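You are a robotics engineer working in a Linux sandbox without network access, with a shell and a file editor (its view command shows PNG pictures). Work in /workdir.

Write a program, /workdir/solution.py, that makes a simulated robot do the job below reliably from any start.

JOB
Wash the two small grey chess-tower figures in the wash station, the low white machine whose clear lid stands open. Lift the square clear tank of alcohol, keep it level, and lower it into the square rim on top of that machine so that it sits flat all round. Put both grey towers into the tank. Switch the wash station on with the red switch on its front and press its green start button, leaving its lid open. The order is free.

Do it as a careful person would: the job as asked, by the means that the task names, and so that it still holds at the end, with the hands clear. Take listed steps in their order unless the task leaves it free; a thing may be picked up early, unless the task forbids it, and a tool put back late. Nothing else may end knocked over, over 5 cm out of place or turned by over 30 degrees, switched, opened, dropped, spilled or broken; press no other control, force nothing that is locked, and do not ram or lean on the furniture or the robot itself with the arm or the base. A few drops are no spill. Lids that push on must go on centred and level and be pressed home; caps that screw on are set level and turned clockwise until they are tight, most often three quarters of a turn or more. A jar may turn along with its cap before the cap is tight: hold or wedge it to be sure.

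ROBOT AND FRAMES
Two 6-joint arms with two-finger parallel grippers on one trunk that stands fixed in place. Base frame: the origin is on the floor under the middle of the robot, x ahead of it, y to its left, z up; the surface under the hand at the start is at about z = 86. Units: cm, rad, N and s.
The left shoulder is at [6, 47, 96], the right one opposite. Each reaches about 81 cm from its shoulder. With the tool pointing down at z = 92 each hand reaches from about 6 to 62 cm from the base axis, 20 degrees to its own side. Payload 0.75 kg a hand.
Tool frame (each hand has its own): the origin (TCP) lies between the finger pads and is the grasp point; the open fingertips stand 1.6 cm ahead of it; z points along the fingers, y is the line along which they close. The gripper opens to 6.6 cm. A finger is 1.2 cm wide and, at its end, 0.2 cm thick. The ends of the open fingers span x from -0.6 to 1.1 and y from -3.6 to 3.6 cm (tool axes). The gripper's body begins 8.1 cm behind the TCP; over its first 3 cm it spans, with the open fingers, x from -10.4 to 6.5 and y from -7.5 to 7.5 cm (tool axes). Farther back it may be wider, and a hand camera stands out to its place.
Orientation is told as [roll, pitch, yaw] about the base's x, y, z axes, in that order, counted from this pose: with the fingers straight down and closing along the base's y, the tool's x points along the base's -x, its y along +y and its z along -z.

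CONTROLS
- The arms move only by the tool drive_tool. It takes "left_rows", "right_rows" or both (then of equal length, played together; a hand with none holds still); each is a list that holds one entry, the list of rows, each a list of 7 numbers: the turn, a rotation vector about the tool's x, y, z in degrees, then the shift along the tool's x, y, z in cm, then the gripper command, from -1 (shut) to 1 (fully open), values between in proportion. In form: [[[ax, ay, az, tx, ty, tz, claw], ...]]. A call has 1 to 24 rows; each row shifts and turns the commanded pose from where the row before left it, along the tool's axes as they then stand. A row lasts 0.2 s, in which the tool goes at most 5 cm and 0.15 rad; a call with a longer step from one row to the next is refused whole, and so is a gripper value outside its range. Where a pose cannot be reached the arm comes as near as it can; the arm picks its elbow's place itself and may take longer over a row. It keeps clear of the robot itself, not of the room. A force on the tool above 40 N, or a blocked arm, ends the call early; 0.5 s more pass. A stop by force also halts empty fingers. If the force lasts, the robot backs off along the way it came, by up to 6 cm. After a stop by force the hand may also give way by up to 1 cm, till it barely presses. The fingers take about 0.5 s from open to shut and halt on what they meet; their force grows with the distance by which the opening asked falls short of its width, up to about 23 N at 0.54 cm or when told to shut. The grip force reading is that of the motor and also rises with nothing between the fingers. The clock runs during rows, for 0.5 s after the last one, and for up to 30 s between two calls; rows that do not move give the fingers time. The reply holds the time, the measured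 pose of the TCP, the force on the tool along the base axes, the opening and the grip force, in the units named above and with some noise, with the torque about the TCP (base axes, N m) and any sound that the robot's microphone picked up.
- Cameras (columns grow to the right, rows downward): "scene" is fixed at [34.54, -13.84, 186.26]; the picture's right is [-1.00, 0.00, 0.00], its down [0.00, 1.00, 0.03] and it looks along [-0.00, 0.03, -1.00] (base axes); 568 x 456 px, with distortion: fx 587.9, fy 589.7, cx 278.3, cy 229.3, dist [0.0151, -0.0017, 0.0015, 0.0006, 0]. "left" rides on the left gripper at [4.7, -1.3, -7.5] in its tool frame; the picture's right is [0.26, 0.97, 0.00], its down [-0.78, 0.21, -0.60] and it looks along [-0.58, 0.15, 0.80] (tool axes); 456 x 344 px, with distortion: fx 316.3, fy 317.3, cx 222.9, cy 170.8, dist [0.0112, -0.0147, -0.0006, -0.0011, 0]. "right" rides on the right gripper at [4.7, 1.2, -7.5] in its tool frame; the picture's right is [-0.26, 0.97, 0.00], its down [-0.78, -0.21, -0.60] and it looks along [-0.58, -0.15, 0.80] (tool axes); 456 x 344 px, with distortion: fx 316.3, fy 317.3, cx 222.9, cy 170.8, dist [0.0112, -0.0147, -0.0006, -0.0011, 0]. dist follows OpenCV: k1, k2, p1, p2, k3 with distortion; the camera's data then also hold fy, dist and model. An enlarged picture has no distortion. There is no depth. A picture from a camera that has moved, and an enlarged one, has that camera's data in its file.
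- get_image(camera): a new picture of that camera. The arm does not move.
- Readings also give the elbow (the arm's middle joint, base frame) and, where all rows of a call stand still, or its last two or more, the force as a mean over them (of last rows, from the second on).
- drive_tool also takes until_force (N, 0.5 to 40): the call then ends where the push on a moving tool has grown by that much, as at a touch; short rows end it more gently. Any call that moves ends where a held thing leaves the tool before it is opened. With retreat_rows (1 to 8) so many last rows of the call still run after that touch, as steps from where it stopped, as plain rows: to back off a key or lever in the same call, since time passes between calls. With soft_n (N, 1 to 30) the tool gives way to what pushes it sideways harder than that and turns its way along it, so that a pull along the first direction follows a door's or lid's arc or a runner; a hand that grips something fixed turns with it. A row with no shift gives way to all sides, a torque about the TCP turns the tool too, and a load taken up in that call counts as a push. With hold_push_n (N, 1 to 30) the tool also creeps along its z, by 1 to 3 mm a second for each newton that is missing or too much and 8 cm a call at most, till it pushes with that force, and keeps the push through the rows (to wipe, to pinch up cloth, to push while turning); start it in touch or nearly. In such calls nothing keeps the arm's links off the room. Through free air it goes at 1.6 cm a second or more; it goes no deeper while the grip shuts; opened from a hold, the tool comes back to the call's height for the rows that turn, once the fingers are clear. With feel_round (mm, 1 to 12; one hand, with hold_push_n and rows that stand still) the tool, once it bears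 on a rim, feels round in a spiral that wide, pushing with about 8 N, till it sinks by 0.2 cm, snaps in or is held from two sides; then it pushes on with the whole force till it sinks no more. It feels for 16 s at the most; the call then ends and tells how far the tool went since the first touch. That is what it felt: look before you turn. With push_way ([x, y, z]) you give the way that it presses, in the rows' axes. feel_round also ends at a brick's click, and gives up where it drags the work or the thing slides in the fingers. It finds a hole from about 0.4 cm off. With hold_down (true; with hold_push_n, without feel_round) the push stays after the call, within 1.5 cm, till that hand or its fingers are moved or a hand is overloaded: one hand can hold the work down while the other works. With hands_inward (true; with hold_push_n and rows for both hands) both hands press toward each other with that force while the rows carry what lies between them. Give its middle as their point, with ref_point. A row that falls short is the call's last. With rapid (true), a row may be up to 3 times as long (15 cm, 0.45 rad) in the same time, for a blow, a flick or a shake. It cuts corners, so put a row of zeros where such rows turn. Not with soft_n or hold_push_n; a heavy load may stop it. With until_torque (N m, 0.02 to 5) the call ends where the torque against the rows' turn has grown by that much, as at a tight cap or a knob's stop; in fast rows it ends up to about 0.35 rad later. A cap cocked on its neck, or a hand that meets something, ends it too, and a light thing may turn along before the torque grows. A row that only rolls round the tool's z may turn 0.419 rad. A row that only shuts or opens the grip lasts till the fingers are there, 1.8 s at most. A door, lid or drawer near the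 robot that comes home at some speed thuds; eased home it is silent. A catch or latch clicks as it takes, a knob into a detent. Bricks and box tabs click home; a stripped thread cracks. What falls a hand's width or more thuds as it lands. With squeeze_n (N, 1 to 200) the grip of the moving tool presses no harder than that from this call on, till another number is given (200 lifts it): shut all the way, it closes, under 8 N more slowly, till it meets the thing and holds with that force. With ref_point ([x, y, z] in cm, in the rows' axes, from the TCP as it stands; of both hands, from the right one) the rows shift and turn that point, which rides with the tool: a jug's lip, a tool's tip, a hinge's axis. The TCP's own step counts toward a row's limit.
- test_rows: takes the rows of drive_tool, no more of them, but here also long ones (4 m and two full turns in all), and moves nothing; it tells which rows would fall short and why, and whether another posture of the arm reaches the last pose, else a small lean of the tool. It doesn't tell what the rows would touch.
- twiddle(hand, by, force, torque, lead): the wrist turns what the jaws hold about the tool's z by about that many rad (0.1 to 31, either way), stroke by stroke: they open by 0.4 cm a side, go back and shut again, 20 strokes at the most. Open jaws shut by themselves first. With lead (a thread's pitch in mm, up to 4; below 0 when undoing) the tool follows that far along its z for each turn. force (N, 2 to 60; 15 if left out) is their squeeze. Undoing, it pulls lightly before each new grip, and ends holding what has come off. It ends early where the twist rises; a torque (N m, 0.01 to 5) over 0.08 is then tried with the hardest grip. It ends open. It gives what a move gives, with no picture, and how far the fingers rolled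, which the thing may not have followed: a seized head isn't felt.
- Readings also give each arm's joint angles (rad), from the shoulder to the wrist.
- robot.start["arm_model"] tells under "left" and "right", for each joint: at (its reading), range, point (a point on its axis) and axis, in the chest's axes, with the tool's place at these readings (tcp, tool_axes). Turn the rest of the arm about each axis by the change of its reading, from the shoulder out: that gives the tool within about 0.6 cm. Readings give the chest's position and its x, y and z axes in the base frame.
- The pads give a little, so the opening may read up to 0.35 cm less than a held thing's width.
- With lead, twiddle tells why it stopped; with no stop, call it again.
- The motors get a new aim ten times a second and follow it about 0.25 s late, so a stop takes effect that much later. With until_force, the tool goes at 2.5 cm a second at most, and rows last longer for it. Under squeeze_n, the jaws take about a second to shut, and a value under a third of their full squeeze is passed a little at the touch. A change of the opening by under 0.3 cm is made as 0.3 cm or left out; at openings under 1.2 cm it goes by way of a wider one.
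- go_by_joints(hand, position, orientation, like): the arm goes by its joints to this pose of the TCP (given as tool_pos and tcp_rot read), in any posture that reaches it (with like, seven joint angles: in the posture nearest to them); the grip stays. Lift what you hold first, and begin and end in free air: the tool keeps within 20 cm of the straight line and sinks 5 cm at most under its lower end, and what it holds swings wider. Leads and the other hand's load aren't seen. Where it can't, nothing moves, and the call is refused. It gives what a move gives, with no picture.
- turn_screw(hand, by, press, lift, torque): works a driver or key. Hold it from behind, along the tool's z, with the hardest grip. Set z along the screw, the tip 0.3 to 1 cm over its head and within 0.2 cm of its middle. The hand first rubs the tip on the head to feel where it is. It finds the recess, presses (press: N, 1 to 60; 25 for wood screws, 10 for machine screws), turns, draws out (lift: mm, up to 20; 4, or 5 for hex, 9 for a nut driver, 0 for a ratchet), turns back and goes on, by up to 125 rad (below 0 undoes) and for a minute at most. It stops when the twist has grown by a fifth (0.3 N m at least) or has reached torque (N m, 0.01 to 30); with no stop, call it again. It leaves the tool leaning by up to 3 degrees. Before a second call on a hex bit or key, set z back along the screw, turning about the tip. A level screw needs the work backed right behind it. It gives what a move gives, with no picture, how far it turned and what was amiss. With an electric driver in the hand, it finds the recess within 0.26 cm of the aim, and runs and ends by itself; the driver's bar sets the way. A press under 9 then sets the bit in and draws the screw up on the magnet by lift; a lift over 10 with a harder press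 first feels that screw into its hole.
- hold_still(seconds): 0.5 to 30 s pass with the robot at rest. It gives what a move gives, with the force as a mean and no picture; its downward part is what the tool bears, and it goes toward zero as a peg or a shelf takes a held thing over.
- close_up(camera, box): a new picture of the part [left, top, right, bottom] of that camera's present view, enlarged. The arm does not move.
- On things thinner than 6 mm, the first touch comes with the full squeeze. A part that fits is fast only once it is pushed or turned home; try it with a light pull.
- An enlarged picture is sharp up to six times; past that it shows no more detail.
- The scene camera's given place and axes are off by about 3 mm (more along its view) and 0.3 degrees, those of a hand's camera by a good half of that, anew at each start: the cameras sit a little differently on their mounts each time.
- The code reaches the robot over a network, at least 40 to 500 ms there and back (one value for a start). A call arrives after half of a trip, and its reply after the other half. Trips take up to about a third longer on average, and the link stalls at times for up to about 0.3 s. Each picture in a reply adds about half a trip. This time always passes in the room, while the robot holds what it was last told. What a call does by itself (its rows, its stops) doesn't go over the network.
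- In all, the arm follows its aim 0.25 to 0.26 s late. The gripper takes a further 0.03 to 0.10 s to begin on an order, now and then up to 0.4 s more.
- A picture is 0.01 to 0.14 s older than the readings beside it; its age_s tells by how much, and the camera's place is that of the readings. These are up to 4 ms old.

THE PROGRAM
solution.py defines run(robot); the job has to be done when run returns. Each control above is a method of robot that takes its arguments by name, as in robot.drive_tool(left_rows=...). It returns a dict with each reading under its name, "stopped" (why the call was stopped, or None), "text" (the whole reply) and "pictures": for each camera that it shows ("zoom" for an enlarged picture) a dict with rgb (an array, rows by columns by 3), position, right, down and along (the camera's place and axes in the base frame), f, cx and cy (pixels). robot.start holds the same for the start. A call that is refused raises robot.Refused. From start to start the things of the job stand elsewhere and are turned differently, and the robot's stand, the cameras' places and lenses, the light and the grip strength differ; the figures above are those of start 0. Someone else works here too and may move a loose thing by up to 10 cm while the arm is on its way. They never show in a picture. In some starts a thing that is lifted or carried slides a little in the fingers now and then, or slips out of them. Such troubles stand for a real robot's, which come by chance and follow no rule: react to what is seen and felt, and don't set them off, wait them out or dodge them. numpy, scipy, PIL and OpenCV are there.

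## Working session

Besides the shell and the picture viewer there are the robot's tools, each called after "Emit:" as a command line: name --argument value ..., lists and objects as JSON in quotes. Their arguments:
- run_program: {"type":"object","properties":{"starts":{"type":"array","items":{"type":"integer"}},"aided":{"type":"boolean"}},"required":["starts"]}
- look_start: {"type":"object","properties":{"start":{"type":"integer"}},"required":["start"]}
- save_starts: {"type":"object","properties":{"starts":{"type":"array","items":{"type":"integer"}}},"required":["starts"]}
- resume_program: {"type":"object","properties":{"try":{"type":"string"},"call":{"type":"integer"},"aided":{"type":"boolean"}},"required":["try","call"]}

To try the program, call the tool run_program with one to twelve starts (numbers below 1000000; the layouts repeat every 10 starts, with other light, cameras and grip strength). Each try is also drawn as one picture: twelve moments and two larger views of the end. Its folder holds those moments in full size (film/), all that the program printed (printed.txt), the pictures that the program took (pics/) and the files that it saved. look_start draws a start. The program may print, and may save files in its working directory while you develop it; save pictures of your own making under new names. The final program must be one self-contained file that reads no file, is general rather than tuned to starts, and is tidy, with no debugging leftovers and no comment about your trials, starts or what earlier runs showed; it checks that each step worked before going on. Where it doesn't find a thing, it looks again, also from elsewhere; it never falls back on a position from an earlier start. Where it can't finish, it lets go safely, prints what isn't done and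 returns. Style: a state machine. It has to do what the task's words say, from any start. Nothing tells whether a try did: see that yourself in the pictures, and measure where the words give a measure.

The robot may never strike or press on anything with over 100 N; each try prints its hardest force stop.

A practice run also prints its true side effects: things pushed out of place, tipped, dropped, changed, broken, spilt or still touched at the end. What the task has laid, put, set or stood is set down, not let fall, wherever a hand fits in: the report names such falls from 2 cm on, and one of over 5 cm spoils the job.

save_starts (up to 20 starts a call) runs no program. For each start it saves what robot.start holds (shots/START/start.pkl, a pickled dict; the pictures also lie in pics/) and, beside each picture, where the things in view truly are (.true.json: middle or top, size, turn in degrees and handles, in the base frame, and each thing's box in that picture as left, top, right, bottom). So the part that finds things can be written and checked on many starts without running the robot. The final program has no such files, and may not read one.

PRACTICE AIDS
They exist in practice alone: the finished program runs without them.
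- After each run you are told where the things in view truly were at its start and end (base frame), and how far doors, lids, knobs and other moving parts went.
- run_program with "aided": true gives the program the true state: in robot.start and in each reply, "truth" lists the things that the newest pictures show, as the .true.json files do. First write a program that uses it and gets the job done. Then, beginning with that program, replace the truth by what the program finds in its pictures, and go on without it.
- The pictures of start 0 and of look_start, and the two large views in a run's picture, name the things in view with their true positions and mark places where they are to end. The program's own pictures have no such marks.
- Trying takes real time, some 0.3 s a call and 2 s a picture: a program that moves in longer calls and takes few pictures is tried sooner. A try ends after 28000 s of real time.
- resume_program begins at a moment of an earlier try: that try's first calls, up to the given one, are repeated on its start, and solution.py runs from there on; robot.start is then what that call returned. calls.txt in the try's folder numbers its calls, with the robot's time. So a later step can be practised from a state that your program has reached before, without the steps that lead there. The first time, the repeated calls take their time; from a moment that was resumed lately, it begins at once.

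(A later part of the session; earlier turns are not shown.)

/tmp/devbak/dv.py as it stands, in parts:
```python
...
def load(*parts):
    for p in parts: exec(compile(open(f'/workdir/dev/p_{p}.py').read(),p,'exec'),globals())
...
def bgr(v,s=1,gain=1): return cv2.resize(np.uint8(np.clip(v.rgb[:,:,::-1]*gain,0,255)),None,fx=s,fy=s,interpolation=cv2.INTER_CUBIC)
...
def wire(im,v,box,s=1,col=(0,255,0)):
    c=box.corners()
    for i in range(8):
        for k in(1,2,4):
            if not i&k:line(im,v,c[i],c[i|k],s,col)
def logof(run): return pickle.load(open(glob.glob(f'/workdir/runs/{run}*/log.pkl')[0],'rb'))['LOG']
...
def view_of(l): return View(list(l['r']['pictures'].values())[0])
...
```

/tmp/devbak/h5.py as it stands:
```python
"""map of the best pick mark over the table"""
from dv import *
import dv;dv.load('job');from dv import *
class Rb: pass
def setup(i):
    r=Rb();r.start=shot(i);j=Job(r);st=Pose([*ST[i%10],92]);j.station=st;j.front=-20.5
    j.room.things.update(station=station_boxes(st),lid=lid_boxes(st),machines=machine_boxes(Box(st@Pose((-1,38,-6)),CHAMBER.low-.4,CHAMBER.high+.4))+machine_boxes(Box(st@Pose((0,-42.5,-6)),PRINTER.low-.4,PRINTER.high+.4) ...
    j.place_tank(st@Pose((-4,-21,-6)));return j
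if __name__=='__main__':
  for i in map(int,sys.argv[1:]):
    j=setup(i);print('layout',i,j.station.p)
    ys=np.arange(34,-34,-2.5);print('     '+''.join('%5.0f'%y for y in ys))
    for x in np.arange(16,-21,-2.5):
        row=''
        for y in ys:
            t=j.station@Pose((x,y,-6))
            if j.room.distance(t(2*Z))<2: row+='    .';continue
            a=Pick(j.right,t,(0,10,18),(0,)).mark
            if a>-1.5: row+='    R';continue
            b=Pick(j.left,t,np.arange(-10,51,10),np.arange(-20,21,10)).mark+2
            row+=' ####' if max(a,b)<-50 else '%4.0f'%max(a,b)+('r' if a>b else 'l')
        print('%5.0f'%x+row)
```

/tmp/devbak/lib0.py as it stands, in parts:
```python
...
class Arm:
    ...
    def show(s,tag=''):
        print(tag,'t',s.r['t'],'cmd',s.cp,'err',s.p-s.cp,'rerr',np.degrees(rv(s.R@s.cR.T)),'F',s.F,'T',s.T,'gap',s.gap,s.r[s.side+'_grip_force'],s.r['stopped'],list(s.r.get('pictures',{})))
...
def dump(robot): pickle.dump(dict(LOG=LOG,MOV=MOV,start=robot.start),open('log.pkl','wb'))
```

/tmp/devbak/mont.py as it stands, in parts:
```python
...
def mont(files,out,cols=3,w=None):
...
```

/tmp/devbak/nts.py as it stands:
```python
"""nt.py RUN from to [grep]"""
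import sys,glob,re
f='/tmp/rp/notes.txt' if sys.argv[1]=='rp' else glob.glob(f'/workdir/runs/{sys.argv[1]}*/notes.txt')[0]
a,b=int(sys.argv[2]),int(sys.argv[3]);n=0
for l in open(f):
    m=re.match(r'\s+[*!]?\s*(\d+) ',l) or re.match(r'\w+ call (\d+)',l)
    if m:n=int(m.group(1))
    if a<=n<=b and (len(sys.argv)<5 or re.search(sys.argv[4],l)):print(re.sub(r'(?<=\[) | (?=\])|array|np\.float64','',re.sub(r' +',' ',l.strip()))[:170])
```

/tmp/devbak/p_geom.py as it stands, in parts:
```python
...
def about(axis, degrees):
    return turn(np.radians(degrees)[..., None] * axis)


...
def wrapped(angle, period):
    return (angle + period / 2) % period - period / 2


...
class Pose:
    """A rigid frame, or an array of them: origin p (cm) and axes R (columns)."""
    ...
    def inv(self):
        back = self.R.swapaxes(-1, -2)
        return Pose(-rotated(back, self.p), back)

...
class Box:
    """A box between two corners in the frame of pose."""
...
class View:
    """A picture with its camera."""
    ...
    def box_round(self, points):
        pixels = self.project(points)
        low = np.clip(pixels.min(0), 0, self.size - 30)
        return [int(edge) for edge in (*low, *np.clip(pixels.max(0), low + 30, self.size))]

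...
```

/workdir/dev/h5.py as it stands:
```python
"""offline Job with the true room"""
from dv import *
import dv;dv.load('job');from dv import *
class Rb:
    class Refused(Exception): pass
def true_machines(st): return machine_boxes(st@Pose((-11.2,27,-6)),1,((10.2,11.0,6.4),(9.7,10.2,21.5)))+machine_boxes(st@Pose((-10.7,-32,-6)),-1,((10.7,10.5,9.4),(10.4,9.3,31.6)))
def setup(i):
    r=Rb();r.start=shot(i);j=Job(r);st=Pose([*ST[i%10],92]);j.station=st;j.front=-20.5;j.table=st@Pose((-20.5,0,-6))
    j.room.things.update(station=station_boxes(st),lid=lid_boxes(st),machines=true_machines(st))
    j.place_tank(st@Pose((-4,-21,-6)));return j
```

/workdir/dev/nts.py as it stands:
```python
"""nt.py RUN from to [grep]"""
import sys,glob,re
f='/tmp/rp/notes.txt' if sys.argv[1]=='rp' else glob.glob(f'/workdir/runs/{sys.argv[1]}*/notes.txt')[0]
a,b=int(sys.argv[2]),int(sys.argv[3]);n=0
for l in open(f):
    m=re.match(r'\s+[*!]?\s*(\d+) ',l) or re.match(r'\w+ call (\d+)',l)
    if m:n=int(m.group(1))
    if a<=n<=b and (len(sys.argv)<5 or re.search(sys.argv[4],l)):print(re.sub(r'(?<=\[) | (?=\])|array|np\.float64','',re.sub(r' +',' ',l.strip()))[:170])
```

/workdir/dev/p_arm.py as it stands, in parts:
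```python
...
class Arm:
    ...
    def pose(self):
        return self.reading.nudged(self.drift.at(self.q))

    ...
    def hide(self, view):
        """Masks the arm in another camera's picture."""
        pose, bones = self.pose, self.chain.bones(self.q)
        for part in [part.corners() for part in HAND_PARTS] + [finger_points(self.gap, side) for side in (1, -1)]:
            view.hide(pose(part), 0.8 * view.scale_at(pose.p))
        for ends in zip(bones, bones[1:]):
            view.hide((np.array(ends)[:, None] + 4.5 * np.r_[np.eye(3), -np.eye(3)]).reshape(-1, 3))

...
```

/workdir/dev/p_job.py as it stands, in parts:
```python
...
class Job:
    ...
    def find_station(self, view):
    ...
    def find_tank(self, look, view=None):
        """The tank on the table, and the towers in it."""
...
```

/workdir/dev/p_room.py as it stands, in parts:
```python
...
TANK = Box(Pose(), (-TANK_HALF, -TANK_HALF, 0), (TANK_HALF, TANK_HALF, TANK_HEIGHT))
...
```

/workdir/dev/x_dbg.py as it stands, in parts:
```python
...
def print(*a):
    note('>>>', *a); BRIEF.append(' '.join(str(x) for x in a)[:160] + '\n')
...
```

Emit:
run_program --starts '[148,130,123,101,106,149]' --aided true

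```text
start 148: the program ran to its end; ended at 338 s after 155 calls; force stops 0; side effects: none; picture: runs/035_start148/film.png
truly, at the start (base frame, cm): wash tank middle [42.0, -29.0, 91.0], turned 180.0 degrees; wash station tank seat top [46.0, -8.0, 92.0], turned -90.0 degrees; sticky tower figure middle [28.2, 15.0, 88.6], turned 74.0 degrees; washed tower figure middle [56.3, 11.5, 88.6], turned 119.0 degrees; wash station power switch middle [34.4, 0.4, 89.1], slid to 0.0 (shut 0.0, open 1.4); wash station start button middle [34.8, -15.9, 89.1], slid to -0.0 (shut 0.0, open 0.3); uv chamber start button middle [34.1, 21.6, 89.1], slid to -0.0 (shut 0.0, open 0.3); uv chamber lid middle [44.9, 30.0, 101.7], turned to -0.0 degrees (shut 0.0, open 92.0); wash station middle [46.0, -8.0, 89.6], turned -90.0 degrees; resin printer power switch middle [34.1, -42.1, 89.1], slid to 0.0 (shut 0.0, open 1.4); resin printer lid middle [45.9, -50.5, 108.3], turned to -0.0 degrees (shut 0.0, open 92.0); uv chamber middle [45.0, 30.0, 96.0], turned -90.0 degrees; wash station lid middle [63.8, -8.0, 102.9], turned to 92.0 degrees (shut 0.0, open 92.0); uv chamber power switch middle [33.7, 38.9, 89.1], slid to 0.0 (shut 0.0, open 1.4); resin printer middle [46.0, -55.0, 101.0], turned -90.0 degrees
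truly, at the end (base frame, cm): wash tank middle [45.8, -8.2, 97.0], turned -90.0 degrees; sticky tower figure middle [45.8, -6.1, 97.2], turned 47.0 degrees; washed tower figure middle [45.6, -10.8, 97.2], turned 117.0 degrees; wash station power switch middle [34.4, -1.0, 89.1], slid to 1.4 (shut 0.0, open 1.4); wash station start button middle [34.8, -15.9, 89.1], slid to -0.0 (shut 0.0, open 0.3); resin printer power switch middle [34.1, -42.1, 89.1], slid to 0.0 (shut 0.0, open 1.4); uv chamber lid middle [44.9, 30.0, 101.7], turned to -0.0 degrees (shut 0.0, open 92.0); resin printer lid middle [45.9, -50.5, 108.3], turned to -0.0 degrees (shut 0.0, open 92.0); uv chamber start button middle [34.1, 21.6, 89.1], slid to -0.0 (shut 0.0, open 0.3); uv chamber middle [45.0, 30.0, 96.0], turned -90.0 degrees; resin printer middle [46.0, -55.0, 101.0], turned -90.0 degrees; wash station middle [46.0, -8.0, 89.6], turned -90.0 degrees
truly, parts that move: wash station power switch slides from 0 (shut) to 14 (open) mm: 0 at the start, 0 to 14 on the way, 14 at the end; wash station start button slides from 0 (shut) to 3 (open) mm: -0 at the start, -0 to 3 on the way, -0 at the end; uv chamber start button slides from 0 (shut) to 3 (open) mm: -0 at the start, -0 to -0 on the way, -0 at the end; uv chamber lid turns from 0 (shut) to 92 (open) degrees: -0 at the start, -0 to -0 on the way, -0 at the end; resin printer power switch slides from 0 (shut) to 14 (open) mm: 0 at the start, 0 to 0 on the way, 0 at the end; resin printer lid turns from 0 (shut) to 92 (open) degrees: -0 at the start, -0 to -0 on the way, -0 at the end; wash station lid turns from 0 (shut) to 92 (open) degrees: 92 at the start, 92 to 92 on the way, 92 at the end; uv chamber power switch slides from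 0 (shut) to 14 (open) mm: 0 at the start, 0 to 0 on the way, 0 at the end
The job is done.
t 338.1 calls 155 pics 53 cpu 73

start 130: the program ran to its end; ended at 342 s after 164 calls; force stops 2, the hardest at 40 N; side effects: none; picture: runs/035_start130/film.png
truly, at the start (base frame, cm): wash tank middle [47.0, -29.0, 91.0], turned -180.0 degrees; wash station tank seat top [51.0, -8.0, 92.0], turned -90.0 degrees; sticky tower figure middle [32.7, 16.0, 88.6], turned 27.0 degrees; washed tower figure middle [37.3, 6.9, 88.6], turned -24.0 degrees; wash station power switch middle [39.4, 0.4, 89.1], slid to 0.0 (shut 0.0, open 1.4); wash station start button middle [39.8, -15.9, 89.1], slid to -0.0 (shut 0.0, open 0.3); uv chamber start button middle [39.1, 21.6, 89.1], slid to -0.0 (shut 0.0, open 0.3); uv chamber lid middle [49.8, 30.0, 101.7], turned to -0.0 degrees (shut 0.0, open 92.0); wash station middle [51.0, -8.0, 89.6], turned -90.0 degrees; resin printer power switch middle [39.1, -42.1, 89.1], slid to 0.0 (shut 0.0, open 1.4); resin printer lid middle [50.9, -50.5, 108.3], turned to -0.0 degrees (shut 0.0, open 92.0); uv chamber middle [50.0, 30.0, 96.0], turned -90.0 degrees; uv chamber power switch middle [38.6, 38.9, 89.1], slid to 0.0 (shut 0.0, open 1.4); wash station lid middle [68.8, -8.0, 102.9], turned to 92.0 degrees (shut 0.0, open 92.0)
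truly, at the end (base frame, cm): wash tank middle [50.8, -8.2, 97.0], turned -90.0 degrees; wash station tank seat top [51.0, -8.0, 92.0], turned -90.0 degrees; sticky tower figure middle [50.5, -10.8, 97.2], turned 13.0 degrees; washed tower figure middle [50.1, -6.3, 97.2], turned -3.0 degrees; wash station power switch middle [39.4, -1.0, 89.1], slid to 1.4 (shut 0.0, open 1.4); wash station start button middle [39.8, -15.9, 89.1], slid to -0.0 (shut 0.0, open 0.3); resin printer power switch middle [39.1, -42.1, 89.1], slid to 0.0 (shut 0.0, open 1.4); uv chamber lid middle [49.8, 30.0, 101.7], turned to -0.0 degrees (shut 0.0, open 92.0); uv chamber start button middle [39.1, 21.6, 89.1], slid to -0.0 (shut 0.0, open 0.3); resin printer lid middle [50.9, -50.5, 108.3], turned to -0.0 degrees (shut 0.0, open 92.0); uv chamber middle [50.0, 30.0, 96.0], turned -90.0 degrees; resin printer middle [51.0, -55.0, 101.0], turned -90.0 degrees
truly, parts that move: wash station power switch slides from 0 (shut) to 14 (open) mm: 0 at the start, 0 to 14 on the way, 14 at the end; wash station start button slides from 0 (shut) to 3 (open) mm: -0 at the start, -0 to 3 on the way, -0 at the end; uv chamber start button slides from 0 (shut) to 3 (open) mm: -0 at the start, -0 to -0 on the way, -0 at the end; uv chamber lid turns from 0 (shut) to 92 (open) degrees: -0 at the start, -0 to -0 on the way, -0 at the end; resin printer power switch slides from 0 (shut) to 14 (open) mm: 0 at the start, 0 to 0 on the way, 0 at the end; resin printer lid turns from 0 (shut) to 92 (open) degrees: -0 at the start, -0 to -0 on the way, -0 at the end; uv chamber power switch slides from 0 (shut) to 14 (open) mm: 0 at the start, 0 to 0 on the way, 0 at the end; wash station lid turns from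 0 (shut) to 92 (open) degrees: 92 at the start, 92 to 92 on the way, 92 at the end
! 114 seat_tank stopped in row 5 (right hand): the force on the tool passed its limit at 40 N (the readings are from after the stop); the commanded pose is now the measur
! 121 seat_tank stopped in row 18 (right hand): the force on the tool passed its limit at 40 N (the readings are from after the stop); the commanded pose is now the measu
The job is done.
t 341.4 calls 164 pics 54 cpu 78

start 123: the program ran to its end; ended at 341 s after 159 calls; force stops 0; side effects: none; picture: runs/035_start123/film.png
truly, at the start (base frame, cm): wash tank middle [42.0, -24.0, 91.0], turned -180.0 degrees; wash station tank seat top [46.0, -3.0, 92.0], turned -90.0 degrees; sticky tower figure middle [30.2, 4.6, 88.6], turned -42.0 degrees; washed tower figure middle [41.9, 11.9, 88.6], turned 66.0 degrees; wash station power switch middle [34.4, 5.4, 89.1], slid to 0.0 (shut 0.0, open 1.4); wash station start button middle [34.8, -10.9, 89.1], slid to -0.0 (shut 0.0, open 0.3); uv chamber lid middle [44.8, 35.0, 101.7], turned to -0.0 degrees (shut 0.0, open 92.0); uv chamber power switch middle [33.6, 43.9, 89.1], slid to 0.0 (shut 0.0, open 1.4); uv chamber middle [45.0, 35.0, 96.0], turned -90.0 degrees; wash station middle [46.0, -3.0, 89.6], turned -90.0 degrees; resin printer power switch middle [34.1, -37.1, 89.1], slid to 0.0 (shut 0.0, open 1.4); resin printer lid middle [45.9, -45.5, 108.3], turned to -0.0 degrees (shut 0.0, open 92.0); wash station lid middle [63.8, -3.0, 102.9], turned to 92.0 degrees (shut 0.0, open 92.0); model car body middle [31.0, 80.0, 88.0], turned -90.0 degrees; model car body middle [42.0, 80.0, 88.0], turned -90.0 degrees
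truly, at the end (base frame, cm): wash tank middle [45.8, -3.2, 97.0], turned -90.0 degrees; wash station tank seat top [46.0, -3.0, 92.0], turned -90.0 degrees; sticky tower figure middle [45.8, -1.7, 97.2], turned -18.0 degrees; washed tower figure middle [45.7, -7.1, 97.2], turned 119.0 degrees; wash station power switch middle [34.4, 4.0, 89.1], slid to 1.4 (shut 0.0, open 1.4); wash station start button middle [34.8, -10.9, 89.1], slid to -0.0 (shut 0.0, open 0.3); resin printer power switch middle [34.1, -37.1, 89.1], slid to 0.0 (shut 0.0, open 1.4); uv chamber lid middle [44.8, 35.0, 101.7], turned to -0.0 degrees (shut 0.0, open 92.0); resin printer lid middle [45.9, -45.5, 108.3], turned to -0.0 degrees (shut 0.0, open 92.0); resin printer middle [46.0, -50.0, 101.0], turned -90.0 degrees
truly, parts that move: wash station power switch slides from 0 (shut) to 14 (open) mm: 0 at the start, 0 to 14 on the way, 14 at the end; wash station start button slides from 0 (shut) to 3 (open) mm: -0 at the start, -0 to 3 on the way, -0 at the end; uv chamber lid turns from 0 (shut) to 92 (open) degrees: -0 at the start, -0 to -0 on the way, -0 at the end; uv chamber power switch slides from 0 (shut) to 14 (open) mm: 0 at the start, 0 to 0 on the way, 0 at the end; resin printer power switch slides from 0 (shut) to 14 (open) mm: 0 at the start, 0 to 0 on the way, 0 at the end; resin printer lid turns from 0 (shut) to 92 (open) degrees: -0 at the start, -0 to -0 on the way, -0 at the end; wash station lid turns from 0 (shut) to 92 (open) degrees: 92 at the start, 92 to 92 on the way, 92 at the end; uv chamber start button slides from 0 (shut) to 3 (open) mm: -0 at the start, -0 to -0 on the way, -0 at the end
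The job is done.
t 341.3 calls 159 pics 56 cpu 87

start 101: the program ran to its end; ended at 297 s after 152 calls; force stops 0; side effects: none; picture: runs/035_start101/film.png
truly, at the start (base frame, cm): wash tank middle [47.0, -29.0, 91.0], turned -180.0 degrees; wash station tank seat top [51.0, -8.0, 92.0], turned -90.0 degrees; sticky tower figure middle [34.6, 5.7, 88.6], turned 50.0 degrees; washed tower figure middle [48.7, 15.4, 88.6], turned 1.0 degrees; wash station power switch middle [39.4, 0.4, 89.1], slid to 0.0 (shut 0.0, open 1.4); wash station start button middle [39.8, -15.9, 89.1], slid to -0.0 (shut 0.0, open 0.3); uv chamber start button middle [39.1, 21.6, 89.1], slid to -0.0 (shut 0.0, open 0.3); wash station middle [51.0, -8.0, 89.6], turned -90.0 degrees; uv chamber lid middle [49.8, 30.0, 101.7], turned to -0.0 degrees (shut 0.0, open 92.0); resin printer power switch middle [39.1, -42.1, 89.1], slid to 0.0 (shut 0.0, open 1.4); resin printer lid middle [50.9, -50.5, 108.3], turned to -0.0 degrees (shut 0.0, open 92.0); uv chamber middle [50.0, 30.0, 96.0], turned -90.0 degrees; wash station lid middle [68.8, -8.0, 102.9], turned to 92.0 degrees (shut 0.0, open 92.0); uv chamber power switch middle [38.6, 38.9, 89.1], slid to 0.0 (shut 0.0, open 1.4)
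truly, at the end (base frame, cm): wash tank middle [50.8, -8.2, 97.0], turned -90.0 degrees; sticky tower figure middle [51.0, -5.6, 97.2], turned 79.0 degrees; washed tower figure middle [50.9, -10.3, 97.2], turned -32.0 degrees; wash station power switch middle [39.4, -1.0, 89.1], slid to 1.4 (shut 0.0, open 1.4); wash station start button middle [39.8, -15.9, 89.1], slid to -0.0 (shut 0.0, open 0.3); resin printer power switch middle [39.1, -42.1, 89.1], slid to 0.0 (shut 0.0, open 1.4); uv chamber lid middle [49.8, 30.0, 101.7], turned to -0.0 degrees (shut 0.0, open 92.0); uv chamber start button middle [39.1, 21.6, 89.1], slid to -0.0 (shut 0.0, open 0.3); resin printer lid middle [50.9, -50.5, 108.3], turned to -0.0 degrees (shut 0.0, open 92.0); uv chamber middle [50.0, 30.0, 96.0], turned -90.0 degrees; resin printer middle [51.0, -55.0, 101.0], turned -90.0 degrees
truly, parts that move: wash station power switch slides from 0 (shut) to 14 (open) mm: 0 at the start, 0 to 14 on the way, 14 at the end; wash station start button slides from 0 (shut) to 3 (open) mm: -0 at the start, -0 to 3 on the way, -0 at the end; uv chamber start button slides from 0 (shut) to 3 (open) mm: -0 at the start, -0 to -0 on the way, -0 at the end; uv chamber lid turns from 0 (shut) to 92 (open) degrees: -0 at the start, -0 to -0 on the way, -0 at the end; resin printer power switch slides from 0 (shut) to 14 (open) mm: 0 at the start, 0 to 0 on the way, 0 at the end; resin printer lid turns from 0 (shut) to 92 (open) degrees: -0 at the start, -0 to -0 on the way, -0 at the end; wash station lid turns from 0 (shut) to 92 (open) degrees: 92 at the start, 92 to 92 on the way, 92 at the end; uv chamber power switch slides from 0 (shut) to 14 (open) mm: 0 at the start, 0 to 0 on the way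, 0 at the end
fetch_tower: the tower is not where it was
The job is done.
t 297.0 calls 152 pics 54 cpu 84

start 106: the program ran to its end; ended at 466 s after 195 calls; force stops 2, the hardest at 40 N; side effects: none; picture: runs/035_start106/film.png
truly, at the start (base frame, cm): wash tank middle [52.0, -34.0, 91.0], turned 180.0 degrees; wash station tank seat top [56.0, -13.0, 92.0], turned -90.0 degrees; sticky tower figure middle [42.4, 5.2, 88.6], turned 39.0 degrees; washed tower figure middle [56.3, 3.9, 88.6], turned 32.0 degrees; wash station power switch middle [44.4, -4.6, 89.1], slid to 0.0 (shut 0.0, open 1.4); wash station start button middle [44.8, -20.9, 89.1], slid to -0.0 (shut 0.0, open 0.3); resin printer power switch middle [44.1, -47.1, 89.1], slid to 0.0 (shut 0.0, open 1.4); uv chamber lid middle [54.9, 25.0, 101.7], turned to -0.0 degrees (shut 0.0, open 92.0); resin printer lid middle [55.9, -55.5, 108.3], turned to -0.0 degrees (shut 0.0, open 92.0); wash station middle [56.0, -13.0, 89.6], turned -90.0 degrees; model car body middle [41.0, 70.0, 88.0], turned -90.0 degrees; uv chamber middle [55.0, 25.0, 96.0], turned -90.0 degrees; uv chamber start button middle [44.1, 16.6, 89.1], slid to -0.0 (shut 0.0, open 0.3); model car body middle [52.0, 70.0, 88.0], turned -90.0 degrees
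truly, at the end (base frame, cm): wash tank middle [55.8, -13.1, 97.0], turned -90.0 degrees; sticky tower figure middle [51.9, -14.8, 97.2], turned 105.0 degrees; washed tower figure middle [53.7, -9.7, 96.1], turned -85.0 degrees; wash station power switch middle [44.4, -6.0, 89.1], slid to 1.4 (shut 0.0, open 1.4); wash station start button middle [44.8, -20.9, 89.1], slid to -0.0 (shut 0.0, open 0.3); resin printer power switch middle [44.1, -47.1, 89.1], slid to 0.0 (shut 0.0, open 1.4); uv chamber lid middle [54.9, 25.0, 101.7], turned to -0.0 degrees (shut 0.0, open 92.0); uv chamber start button middle [44.1, 16.6, 89.1], slid to -0.0 (shut 0.0, open 0.3); resin printer lid middle [55.9, -55.5, 108.3], turned to -0.0 degrees (shut 0.0, open 92.0); uv chamber middle [55.0, 25.0, 96.0], turned -90.0 degrees
truly, parts that move: wash station power switch slides from 0 (shut) to 14 (open) mm: 0 at the start, 0 to 14 on the way, 14 at the end; wash station start button slides from 0 (shut) to 3 (open) mm: -0 at the start, -0 to 3 on the way, -0 at the end; resin printer power switch slides from 0 (shut) to 14 (open) mm: 0 at the start, 0 to 0 on the way, 0 at the end; uv chamber lid turns from 0 (shut) to 92 (open) degrees: -0 at the start, -0 to -0 on the way, -0 at the end; resin printer lid turns from 0 (shut) to 92 (open) degrees: -0 at the start, -0 to -0 on the way, -0 at the end; uv chamber start button slides from 0 (shut) to 3 (open) mm: -0 at the start, -0 to -0 on the way, -0 at the end; wash station lid turns from 0 (shut) to 92 (open) degrees: 92 at the start, 92 to 92 on the way, 92 at the end; resin printer print button slides from 0 (shut) to 3 (open) mm: -0 at the start, -0 to -0 on the way, -0 at the end
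fetch_tower: the tower is not where it was
! 60 dunk_tower stopped in row 14 (right hand): the force on the tool passed its limit at 40 N (the readings are from after the stop); the commanded pose is now the measu
! 102 dunk_tower stopped in row 15 (right hand): the force on the tool passed its limit at 40 N (the readings are from after the stop); the commanded pose is now the meas
grip_tank: the tank's wall is not between the fingers
The job is done.
t 465.3 calls 195 pics 64 cpu 98

start 149: the program ran to its end; ended at 374 s after 196 calls; force stops 2, the hardest at 40 N; side effects: none; picture: runs/035_start149/film.png
truly, at the start (base frame, cm): wash tank middle [47.0, -34.0, 91.0], turned 180.0 degrees; wash station tank seat top [51.0, -13.0, 92.0], turned -90.0 degrees; sticky tower figure middle [44.7, 10.4, 88.6], turned 75.0 degrees; washed tower figure middle [51.5, 2.5, 88.6], turned -69.0 degrees; wash station power switch middle [39.4, -4.6, 89.1], slid to 0.0 (shut 0.0, open 1.4); wash station start button middle [39.8, -20.9, 89.1], slid to -0.0 (shut 0.0, open 0.3); uv chamber power switch middle [38.7, 33.9, 89.1], slid to 0.0 (shut 0.0, open 1.4); uv chamber lid middle [49.9, 25.0, 101.7], turned to -0.0 degrees (shut 0.0, open 92.0); model car body middle [36.0, 70.0, 88.0], turned -90.0 degrees; wash station middle [51.0, -13.0, 89.6], turned -90.0 degrees; uv chamber middle [50.0, 25.0, 96.0], turned -90.0 degrees; model car body middle [47.0, 70.0, 88.0], turned -90.0 degrees; resin printer lid middle [50.9, -55.5, 108.3], turned to -0.0 degrees (shut 0.0, open 92.0); uv chamber start button middle [39.1, 16.6, 89.1], slid to -0.0 (shut 0.0, open 0.3)
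truly, at the end (base frame, cm): wash tank middle [50.9, -13.2, 97.0], turned -90.0 degrees; sticky tower figure middle [51.1, -15.9, 97.2], turned 10.0 degrees; washed tower figure middle [50.9, -11.3, 97.2], turned -91.0 degrees; wash station power switch middle [39.4, -6.0, 89.1], slid to 1.4 (shut 0.0, open 1.4); wash station start button middle [39.8, -20.9, 89.1], slid to -0.0 (shut 0.0, open 0.3); uv chamber power switch middle [38.7, 33.9, 89.1], slid to 0.0 (shut 0.0, open 1.4); resin printer power switch middle [39.1, -47.1, 89.1], slid to 0.0 (shut 0.0, open 1.4); uv chamber lid middle [49.9, 25.0, 101.7], turned to -0.0 degrees (shut 0.0, open 92.0); uv chamber start button middle [39.1, 16.6, 89.1], slid to -0.0 (shut 0.0, open 0.3); resin printer lid middle [50.9, -55.5, 108.3], turned to -0.0 degrees (shut 0.0, open 92.0); uv chamber middle [50.0, 25.0, 96.0], turned -90.0 degrees; model car body middle [36.0, 70.0, 88.0], turned -90.0 degrees; resin printer middle [51.0, -60.0, 101.0], turned -90.0 degrees
truly, parts that move: wash station power switch slides from 0 (shut) to 14 (open) mm: 0 at the start, 0 to 14 on the way, 14 at the end; wash station start button slides from 0 (shut) to 3 (open) mm: -0 at the start, -0 to 3 on the way, -0 at the end; uv chamber power switch slides from 0 (shut) to 14 (open) mm: 0 at the start, 0 to 0 on the way, 0 at the end; uv chamber lid turns from 0 (shut) to 92 (open) degrees: -0 at the start, -0 to -0 on the way, -0 at the end; resin printer lid turns from 0 (shut) to 92 (open) degrees: -0 at the start, -0 to -0 on the way, -0 at the end; uv chamber start button slides from 0 (shut) to 3 (open) mm: -0 at the start, -0 to -0 on the way, -0 at the end; resin printer power switch slides from 0 (shut) to 14 (open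) mm: 0 at the start, 0 to 0 on the way, 0 at the end; wash station lid turns from 0 (shut) to 92 (open) degrees: 92 at the start, 92 to 92 on the way, 92 at the end
! 130 seat_tank stopped in row 22 (right hand): the force on the tool passed its limit at 40 N (the readings are from after the stop); the commanded pose is now the measu
release_tank: the tank sits on the rim's edge
! 151 regrip_tank stopped in row 18 (right hand): the force on the tool passed its limit at 40 N (the readings are from after the stop); the commanded pose is now the mea
The job is done.
t 374.3 calls 196 pics 53 cpu 65
```

```bash
cd /workdir/dev; python nts.py 035_start106 54 68 | cut -c1-190 | grep -v "fit_station\|spots"; echo ...; python nts.py 035_start106 98 122 | cut -c1-190| grep -v "fit_station\|spots"; grep -n "machine" ../runs/035_start106/notes.txt
```

```text
55 r reach True at [42.52 -10.2 90.57] miss [-0.15 0.03 0.07] lag [0.1 -0. -0.2] F [-3.1, -1.5, 4.4] gap 5.4 slack 8 clear 0.6
56 r set_fingers at [42.54 -10.2 90.54] lag [0.1 -0. -0.3] F [-4.1, -3.6, 4.2] gap 2.44 slack 8 clear -0.5
57 r push True at [42.34 -10.48 95.36] lag [-0.1 -0.2 -1.5] F [-1.7, 0.2, -10.1] gap 2.44 slack 6 clear 1.0
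dunk_tower call 57 t 146.9
58 r travel at [49.93 -29.82 103.15] lag [-0. 0.3 -0.1] F [-1.3, 0.2, 4.1] gap 2.44 slack 8 clear 3.5
58 r reach True at [49.93 -29.82 103.15] miss [0.05 -0.25 0.2] lag [-0. 0.3 -0.1] F [-1.3, 0.2, 4.1] gap 2.44 slack 8 clear 3.5
* 59 sticky tower figure ([49.2, -29.1, 101.2], 1, 0, None)
changed 0.0
59 r reach True at [49.93 -29.82 103.15] miss [0.05 -0.25 0.2] lag [-0. 0.3 -0.1] F [-1.3, 0.2, 4.1] gap 2.44 slack 8 clear 3.5
! 60 dunk_tower 156.2 stopped in row 14 (right hand): the force on the tool passed its limit at 40 N (the readings are from after the stop); the commanded pose is now the
61 r reach False at [50.79 -30.41 98.98] miss [-0.8 0.34 -5.64] lag [0. 0. 0.1] F [-13.0, -4.2, -6.0] gap 2.0 slack 11 clear 3.4
62 r set_fingers at [50.82 -30.42 99.03] lag [0.1 -0. 0.1] F [-3.9, -1.6, -2.7] gap 3.77 slack 11 clear 3.5
63 r push True at [50.69 -30.61 109.12] lag [-0.1 -0.2 0.2] F [-21.7, -8.1, -13.0] gap 3.77 slack 5 clear 7.9
survey_towers call 63 t 162.5
64 r travel at [20.02 -36.08 112.35] lag [0. -0.1 0.4] F [7.8, 5.2, 8.1] gap 6.59 slack 22 clear 21.4
* 65 sticky tower figure ([50.5, -30.2, 91.2], 0, 0, None)
66 fit_tank 0.67/120 at [52.31 -30.06 86.] moved [0.45 1.38 -0.] [0. 0. 0.3]
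in tank [([-1.5 , -1.25])]
67 fit_tower 0.73/70 at [56.61 3.44 86.] moved [-0.18 0.38 -0.] [-0. -0. 0.]
68 fit_tower 0.16/70 at [64.7 -36.66 86.] moved [0.33 -1.24 0.] [0. 0. -0.]
...
100 r reach True at [55.04 -29.99 103.52] miss [0.07 -0.01 -0.17] lag [0.2 -0.1 -0.7] F [-1.8, -1.0, -11.0] gap 2.37 slack 6 clear 3.4
* 101 washed tower figure ([54.4, -29.3, 101.9], 1, 0, None)
changed 0.0
101 r reach True at [55.04 -29.99 103.52] miss [0.07 -0.01 -0.17] lag [0.2 -0.1 -0.7] F [-1.8, -1.0, -11.0] gap 2.37 slack 6 clear 3.4
! 102 dunk_tower 263.4 stopped in row 15 (right hand): the force on the tool passed its limit at 40 N (the readings are from after the stop); the commanded pose is now th
103 r reach False at [55.7 -29.73 99.66] miss [-0.58 -0.28 -6.32] lag [-0.1 -0.1 0.] F [-11.7, -4.3, -7.1] gap 2.15 slack 9 clear 0.5
104 r set_fingers at [55.72 -29.74 99.7] lag [-0.1 -0.1 0.1] F [-9.7, -3.4, -4.3] gap 3.85 slack 9 clear 0.5
105 r push True at [55.83 -29.82 109.53] lag [-0. -0. -0.1] F [-23.4, -6.7, -14.0] gap 3.85 slack 4 clear 7.2
survey_towers call 105 t 269.7
106 r travel at [19.87 -36.02 112.53] lag [-0.1 -0. 0.6] F [8.8, 5.4, 8.7] gap 6.59 slack 22 clear 21.4
* 107 washed tower figure ([56.4, -31.8, 90.2], 94, 0, None)
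108 fit_tank 0.66/120 at [52.37 -30. 86.] moved [0.51 1.44 -0.] [-0. 0. -0.1]
in tank [([4. , -2.75]), ([-1.5, -1.5])]
109 fit_tower 0.16/70 at [64.69 -36.66 86.] moved [0.32 -1.24 0.] [0. 0. -0.]
110 fit_tower 1.00/6 at [66.16 -19.6 86.] moved [-3.17 -0.19 -0.] [0. -0. -0.]
survey_tank call 110 t 274.0
112 fit_tank 0.67/120 at [52.36 -30.02 86.] moved [0.5 1.42 -0.] [-0. 0. 0.2]
in tank [([4. , -2.75]), ([-1.5 , -1.25])]
113 l travel at [36.03 5.64 105.5] lag [-0.4 -0.1 -1.1] F [-10.1, 15.0, -7.2] gap 6.55 slack 8 clear 6.7
grip_tank call 113 t 289.5
grip [-6.35 0. 6.5] [-0. -0.5 -0.87] seat yaw 90.11720000533602
115 r travel at [45.73 -26.12 99.46] lag [-0.3 -0. 0.1] F [-18.4, -14.1, -5.6] gap 6.59 slack 6 clear 2.7
115 r reach True at [45.73 -26.12 99.46] miss [0.26 0.07 -0.03] lag [-0.3 -0. 0.1] F [-18.4, -14.1, -5.6] gap 6.59 slack 6 clear 2.7
changed 0.0
118 r reach True at [45.91 -29.94 92.46] miss [0.1 -0.12 0.04] lag [-0.4 0.6 -0.4] F [17.6, 15.8, -2.0] gap 2.77 slack 10 clear 0.7
119 r set_fingers at [45.95 -30.28 92.61] lag [-0.3 0.2 -0.3] F [18.3, 14.6, -1.4] gap 0.0 slack 10 clear -0.1
120 r set_fingers at [45.91 -30.28 92.61] lag [-0.4 0.2 -0.3] F [17.5, 14.9, -2.1] gap 2.77 slack 10 clear 0.7
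121 r push True at [45.95 -26.4 99.98] lag [-0.2 0.1 0.2] F [-18.9, -15.2, -6.0] gap 2.81 slack 6 clear 2.4
>>> grip_tank: the tank's wall is not between the fingers
recover call 121 t 309.3
122 l travel at [19.83 35.91 111.8] lag [-0.1 -0.1 -0.1] F [5.5, -7.1, 8.6] gap 6.55 slack 23 clear 22.1
13:    machine (array([19.89, 37.81]), np.float64(21.7))
19:    machine (array([ 20.59, -42.41]), np.float64(31.8))
```

```bash
cd /workdir/dev; grep "fit_tank " ../runs/035_start106/notes.txt | cut -c1-120; python - <<'EOF'
from dv import *
F=pickle.load(open('/workdir/runs/035_start106/fits.pkl','rb'))
L=logof('035_start106')
ims=[cv2.imdecode(j,1) for n,t,j in F if ' tank ' in t]
sc=[l for l in L if l['n']==65][0]
v=view_of(sc);im=bgr(v,1.2,1.1);wire(im,v,Box(Pose((52,-34,86)),TANK.low,TANK.high),1.2)
mont([im,ims[0],ims[2],ims[-1]],'m.png',2,600)
EOF
cat h2.py h3.py
```

```text
    15 fit_tank 0.66/120 at [ 52.28 -30.01  86.  ] moved [ 0.42  1.44 -0.  ] [-0.   0.  -0.2]
    37 fit_tank 0.68/120 at [ 52.29 -29.99  86.  ] moved [ 0.43  1.45 -0.  ] [-0.  -0.  -0.4]
    46 fit_tank 0.68/120 at [ 52.29 -30.05  86.  ] moved [ 0.43  1.39 -0.  ] [0.  0.  0.3]
    66 fit_tank 0.67/120 at [ 52.31 -30.06  86.  ] moved [ 0.45  1.38 -0.  ] [0.  0.  0.3]
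    86 fit_tank 0.66/120 at [ 52.32 -30.    86.  ] moved [ 0.46  1.44 -0.  ] [-0.  -0.  -0.3]
    108 fit_tank 0.66/120 at [ 52.37 -30.    86.  ] moved [ 0.51  1.44 -0.  ] [-0.   0.  -0.1]
    112 fit_tank 0.67/120 at [ 52.36 -30.02  86.  ] moved [ 0.5   1.42 -0.  ] [-0.   0.   0.2]
    126 fit_tank 0.66/96 at [ 52.41 -37.11  86.  ] moved [ 0.55 -3.66  0.  ] [-0.   0.  10.1]
"""test set of scene zooms of the tank on the table -> tankset.pkl"""
from dv import *
out=[]
for f in sorted(glob.glob('/workdir/runs/01[3-9]_*/log.pkl')+glob.glob('/workdir/runs/02*/log.pkl')):
    D=pickle.load(open(f,'rb'));L=D['LOG'];run=f.split('/')[3]
    T={t['name']:t for t in D['start'].get('truth',[])}
    if not T: continue
    for a,b in zip(L,L[1:]):
        for t in a['r'].get('truth',[]):T[t['name']]=t
        if a['call']=='get_image' and a['kw']['camera']=='scene' and b['call']=='close_up' and b['kw']['camera']=='scene' and a['tag'] in('orient','survey_towers','survey_tank'):
            c=np.array(T['wash tank']['centre'])
            if abs(c[2]-91)>.2: continue
            out.append(dict(run=run,n=b['n'],wide=a['r']['pictures']['scene'],zoom=b['r']['pictures']['zoom'],tank=c-5*Z,yaw=wrapped(T['wash tank']['yaw'],90),station=np.array(T['wash station']['centre'][:2]+[92]),
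                towers=[np.array(T[k]['centre']) for k in T if 'tower' in k]))
pickle.dump(out,open('tankset.pkl','wb'));print(len(out),Counter(o['run'] for o in out))
from dv import *
S=pickle.load(open('tankset.pkl','rb'));rng=np.random.default_rng(0);off={};res=[];ims=[]
t0=time.time()
for o in S:
    if o['run'] not in off:
        g=Pose(o['station']);v=View(o['wide']);off[o['run']]=fit_station(v,g,spread_of(1,.01,.01,4),g.p,v.scale_at(g.p)/20).pose.p-g.p
    v=View(o['zoom']);row=[]
    for k in range(3):
        g=Pose(o['tank']+off[o['run']]+np.r_[rng.uniform(-2,2,2),0],about(Z,o['yaw']+rng.uniform(-7,7)))
        f=fit_tank(v,g,spread_of(1,.01,.01,6),g.p);e=np.linalg.norm((f.pose.p-o['tank']-off[o['run']])[:2]);row.append((e,f.share,abs(wrapped(f.pose.yaw-o['yaw'],90))))
        if e>.7 or f.share<.75:print(o['run'],o['n'],'err %.2f share %.2f'%(e,f.share),'eye',v.pose.p-o['tank']);ims.append(show(v,[f],1,f"{o['run']} {o['n']} {f.share:.2f}"))
    res+=row
res=np.array(res);print(len(res),'err pct',np.percentile(res[:,0],[50,90,99]),'share',np.percentile(res[:,1],[1,10,50]),'yaw',np.percentile(res[:,2],[50,90,99]),time.time()-t0)
if ims:mont(ims[:12],'m.png',4,400)
```

View /workdir/dev/m.png

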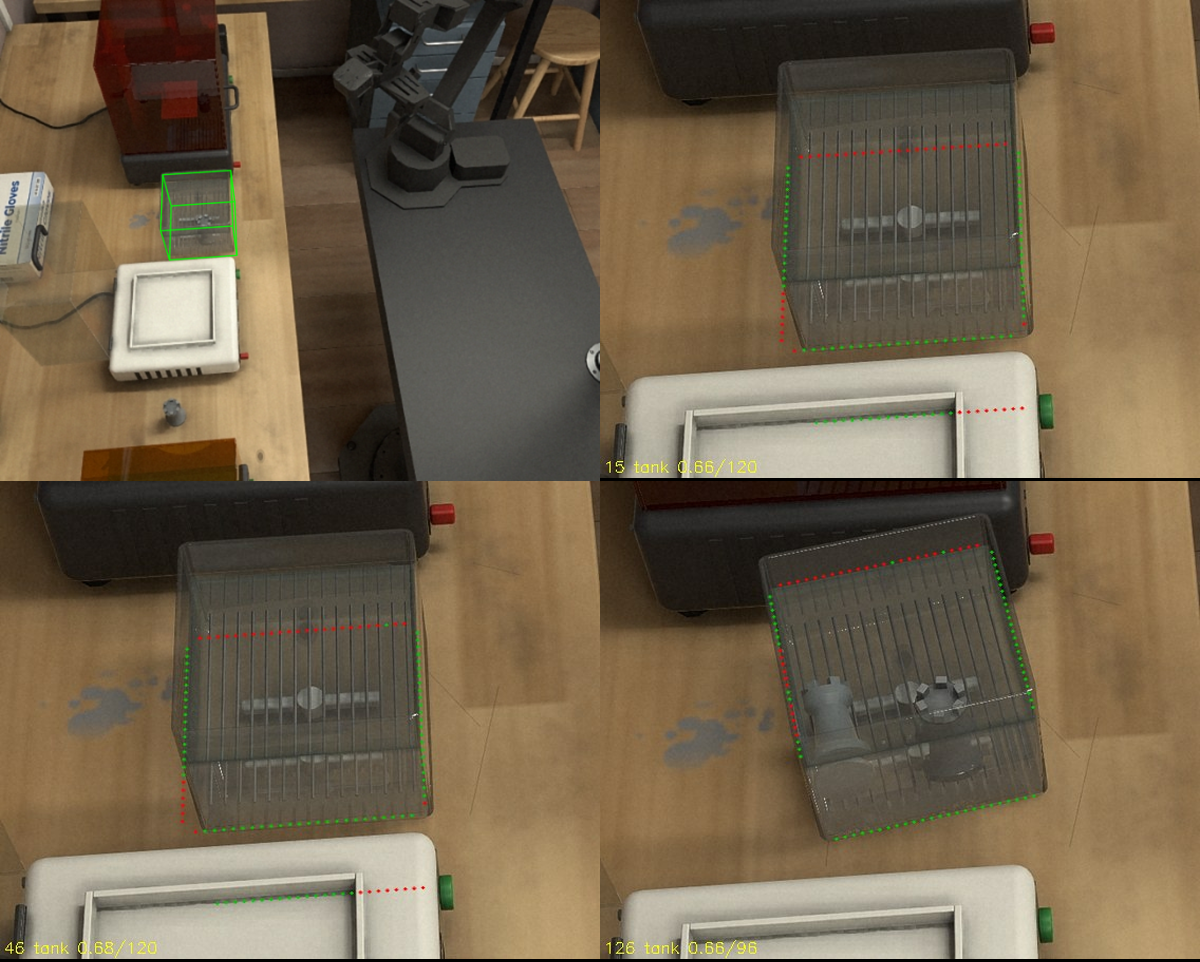

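```bash
cd /workdir/dev
cat > o1.py <<'EOF'
"""the tank finder on saved starts (zoom = upscaled crop) and on logged zooms"""
from h5 import *
from multiprocessing import Pool
cv2.setNumThreads(1)
def crop(v,box):
    l,t,r,b=box;s=min(568/(r-l),456/(b-t));w=View.__new__(View);w.__dict__.update(v.__dict__)
    w.rgb=cv2.resize(v.rgb[t:b,l:r],None,fx=s,fy=s,interpolation=cv2.INTER_CUBIC).clip(0,255);w.free=cv2.resize(v.free[t:b,l:r],w.rgb.shape[1::-1],interpolation=0)
    w.f=v.f*s;w.c=(v.c-(l,t)+.5)*s-.5;w.size=np.array(w.rgb.shape[1::-1]);return w
def logged():
    out=[]
    for f in sorted(glob.glob('/workdir/runs/0*/log.pkl')):
        run=f.split('/')[3]
        if run[:3]<'016' or run[:3] in('029','030','032','033','034'):continue
        D=pickle.load(open(f,'rb'));L=D['LOG'];T={t['name']:t for t in D['start'].get('truth',[])};got=[]
        if not T: continue
        for a,b in zip(L,L[1:]):
            for t in a['r'].get('truth',[]):T[t['name']]=t
            if a['call']=='get_image' and a['kw']['camera']=='scene' and b['call']=='close_up' and b['kw']['camera']=='scene' and a['tag'] in('orient','survey_towers','survey_tank'):
                c=np.array(T['wash tank']['centre'])
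                if abs(c[2]-91)<.2: got.append(dict(name=run[:3]+'_'+run[9:]+':%d'%b['n'],i=int(run[9:]),wide=a['r']['pictures']['scene'],zoom=b['r']['pictures']['zoom'],tank=c-5*Z,yaw=wrapped(T['wash tank']['yaw'],90)))
        out+=got[:1]+got[1:][-1:]
    return out
if not os.path.exists('/tmp/tankset.pkl'): pickle.dump(logged(),open('/tmp/tankset.pkl','wb'))
SET=pickle.load(open('/tmp/tankset.pkl','rb'))+[dict(name='shot%s'%d,i=int(d)) for d in sorted(os.listdir('/workdir/shots'),key=int)]
def prepared(o):
    i=o['i'];j=setup(i if 'wide' not in o else i%10);true=j.station
    def wide():
        v=View(o['wide']) if 'wide' in o else View(j.robot.start['pictures']['scene'])
        if 'wide' not in o:
            for a in j.arms:a.hide(v)
        return v
    def look(points=None):
        if points is None: return wide()
        if 'zoom' in o: return View(o['zoom'])
        v=wide();return crop(v,v.box_round(points))
    j.find_station(wide());off=j.station.p-true.p;j.room.things['machines']=true_machines(j.station);j.table=j.station@Pose((-20.5,0,-6));j.tank=None
    return j,look,Pose(o.get('tank',true((-4,-21,-6)))+off,about(Z,o.get('yaw',0)))
def job(k):
    o=SET[k];j,look,T=prepared(o);fits=[];f0=dv.fit_tank
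    dv.fit_tank=lambda *a:fits.append((a,f0(*a))) or fits[-1][1]
    ok=j.find_tank(look);dv.fit_tank=f0
    if not fits: return o['name'],0,0,0,9,9,0,None
    a,f=fits[-1];e=np.linalg.norm((f.pose.p-T.p)[:2]);eye=T.inv()(a[0].pose.p)
    im=show(a[0],[f],1,'%s %.2f/%d e%.1f'%(o['name'],f.share,f.visible.sum(),e)) if e>.6 or not ok or f.share<.75 else None
    return o['name'],ok,f.share,f.visible.sum(),e,np.linalg.norm((a[1].p-T.p)[:2]),eye[:2]/eye[2],im,abs(wrapped(f.pose.yaw-T.yaw,90))
if __name__=='__main__':
    with Pool(2) as P:R=P.map(job,range(len(SET)))
    for part in([r for r in R if r[0][0]!='s'],[r for r in R if r[0][0]=='s']):
        g=[r for r in part if r[1]];print(len(g),'of',len(part),'err',np.percentile([r[4] for r in g],(50,90,99,100)),'share',np.percentile([r[2] for r in g],(0,10,50)),'spot',np.percentile([r[5] for r in g],(50,90,100)),'yaw',np.percentile([r[8] for r in g],(50,90,100)))
    B=[r for r in R if r[7] is not None or not r[1]]
    for r in B:print(r[0],r[1],'%.2f/%d err %.1f spot %.1f'%r[2:6],r[6])
    ims=[r[7] for r in sorted(B,key=lambda r:-r[4]*r[1]) if r[7] is not None]
    if ims:mont(ims[:12],'m.png',4,340)
EOF
export OMP_NUM_THREADS=1 OPENBLAS_NUM_THREADS=1; time python o1.py
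```

```text
110 of 110 err [0.12 0.26 3.13 4.43] share [0.66 0.82 0.97] spot [0.6  1.16 3.52] yaw [0.12 0.46 1.07]
75 of 80 err [0.14 0.24 0.35 0.36] share [0.66 0.78 0.92] spot [1.03 2.04 2.1 ] yaw [0.32 0.72 2.26]
018_2:5 True 0.70/120 err 0.2 spot 1.1 [-0.22  0.55]
025_39:164 True 0.97/96 err 3.4 spot 3.5 [-0.14  0.03]
035_106:15 True 0.66/120 err 4.4 spot 3.0 [-0.12  0.7 ]
035_106:126 True 0.66/96 err 0.2 spot 3.5 [0.01 0.73]
shot15 False 0.36/90 err 2.7 spot 4.0 [-0.36  0.55]
shot100 False 0.31/114 err 2.6 spot 2.1 [-0.36  0.53]
shot106 False 0.42/120 err 4.4 spot 3.0 [-0.12  0.7 ]
shot112 False 0.38/99 err 2.3 spot 2.1 [-0.39  0.45]
shot123 True 0.73/117 err 0.2 spot 1.2 [-0.01  0.51]
shot127 True 0.66/120 err 0.3 spot 2.1 [-0.11  0.57]
shot128 False 0.94/33 err 1.2 spot 4.5 [-0.27  0.18]
real	2m9.564s
user	3m40.992s
sys	0m6.240s
```

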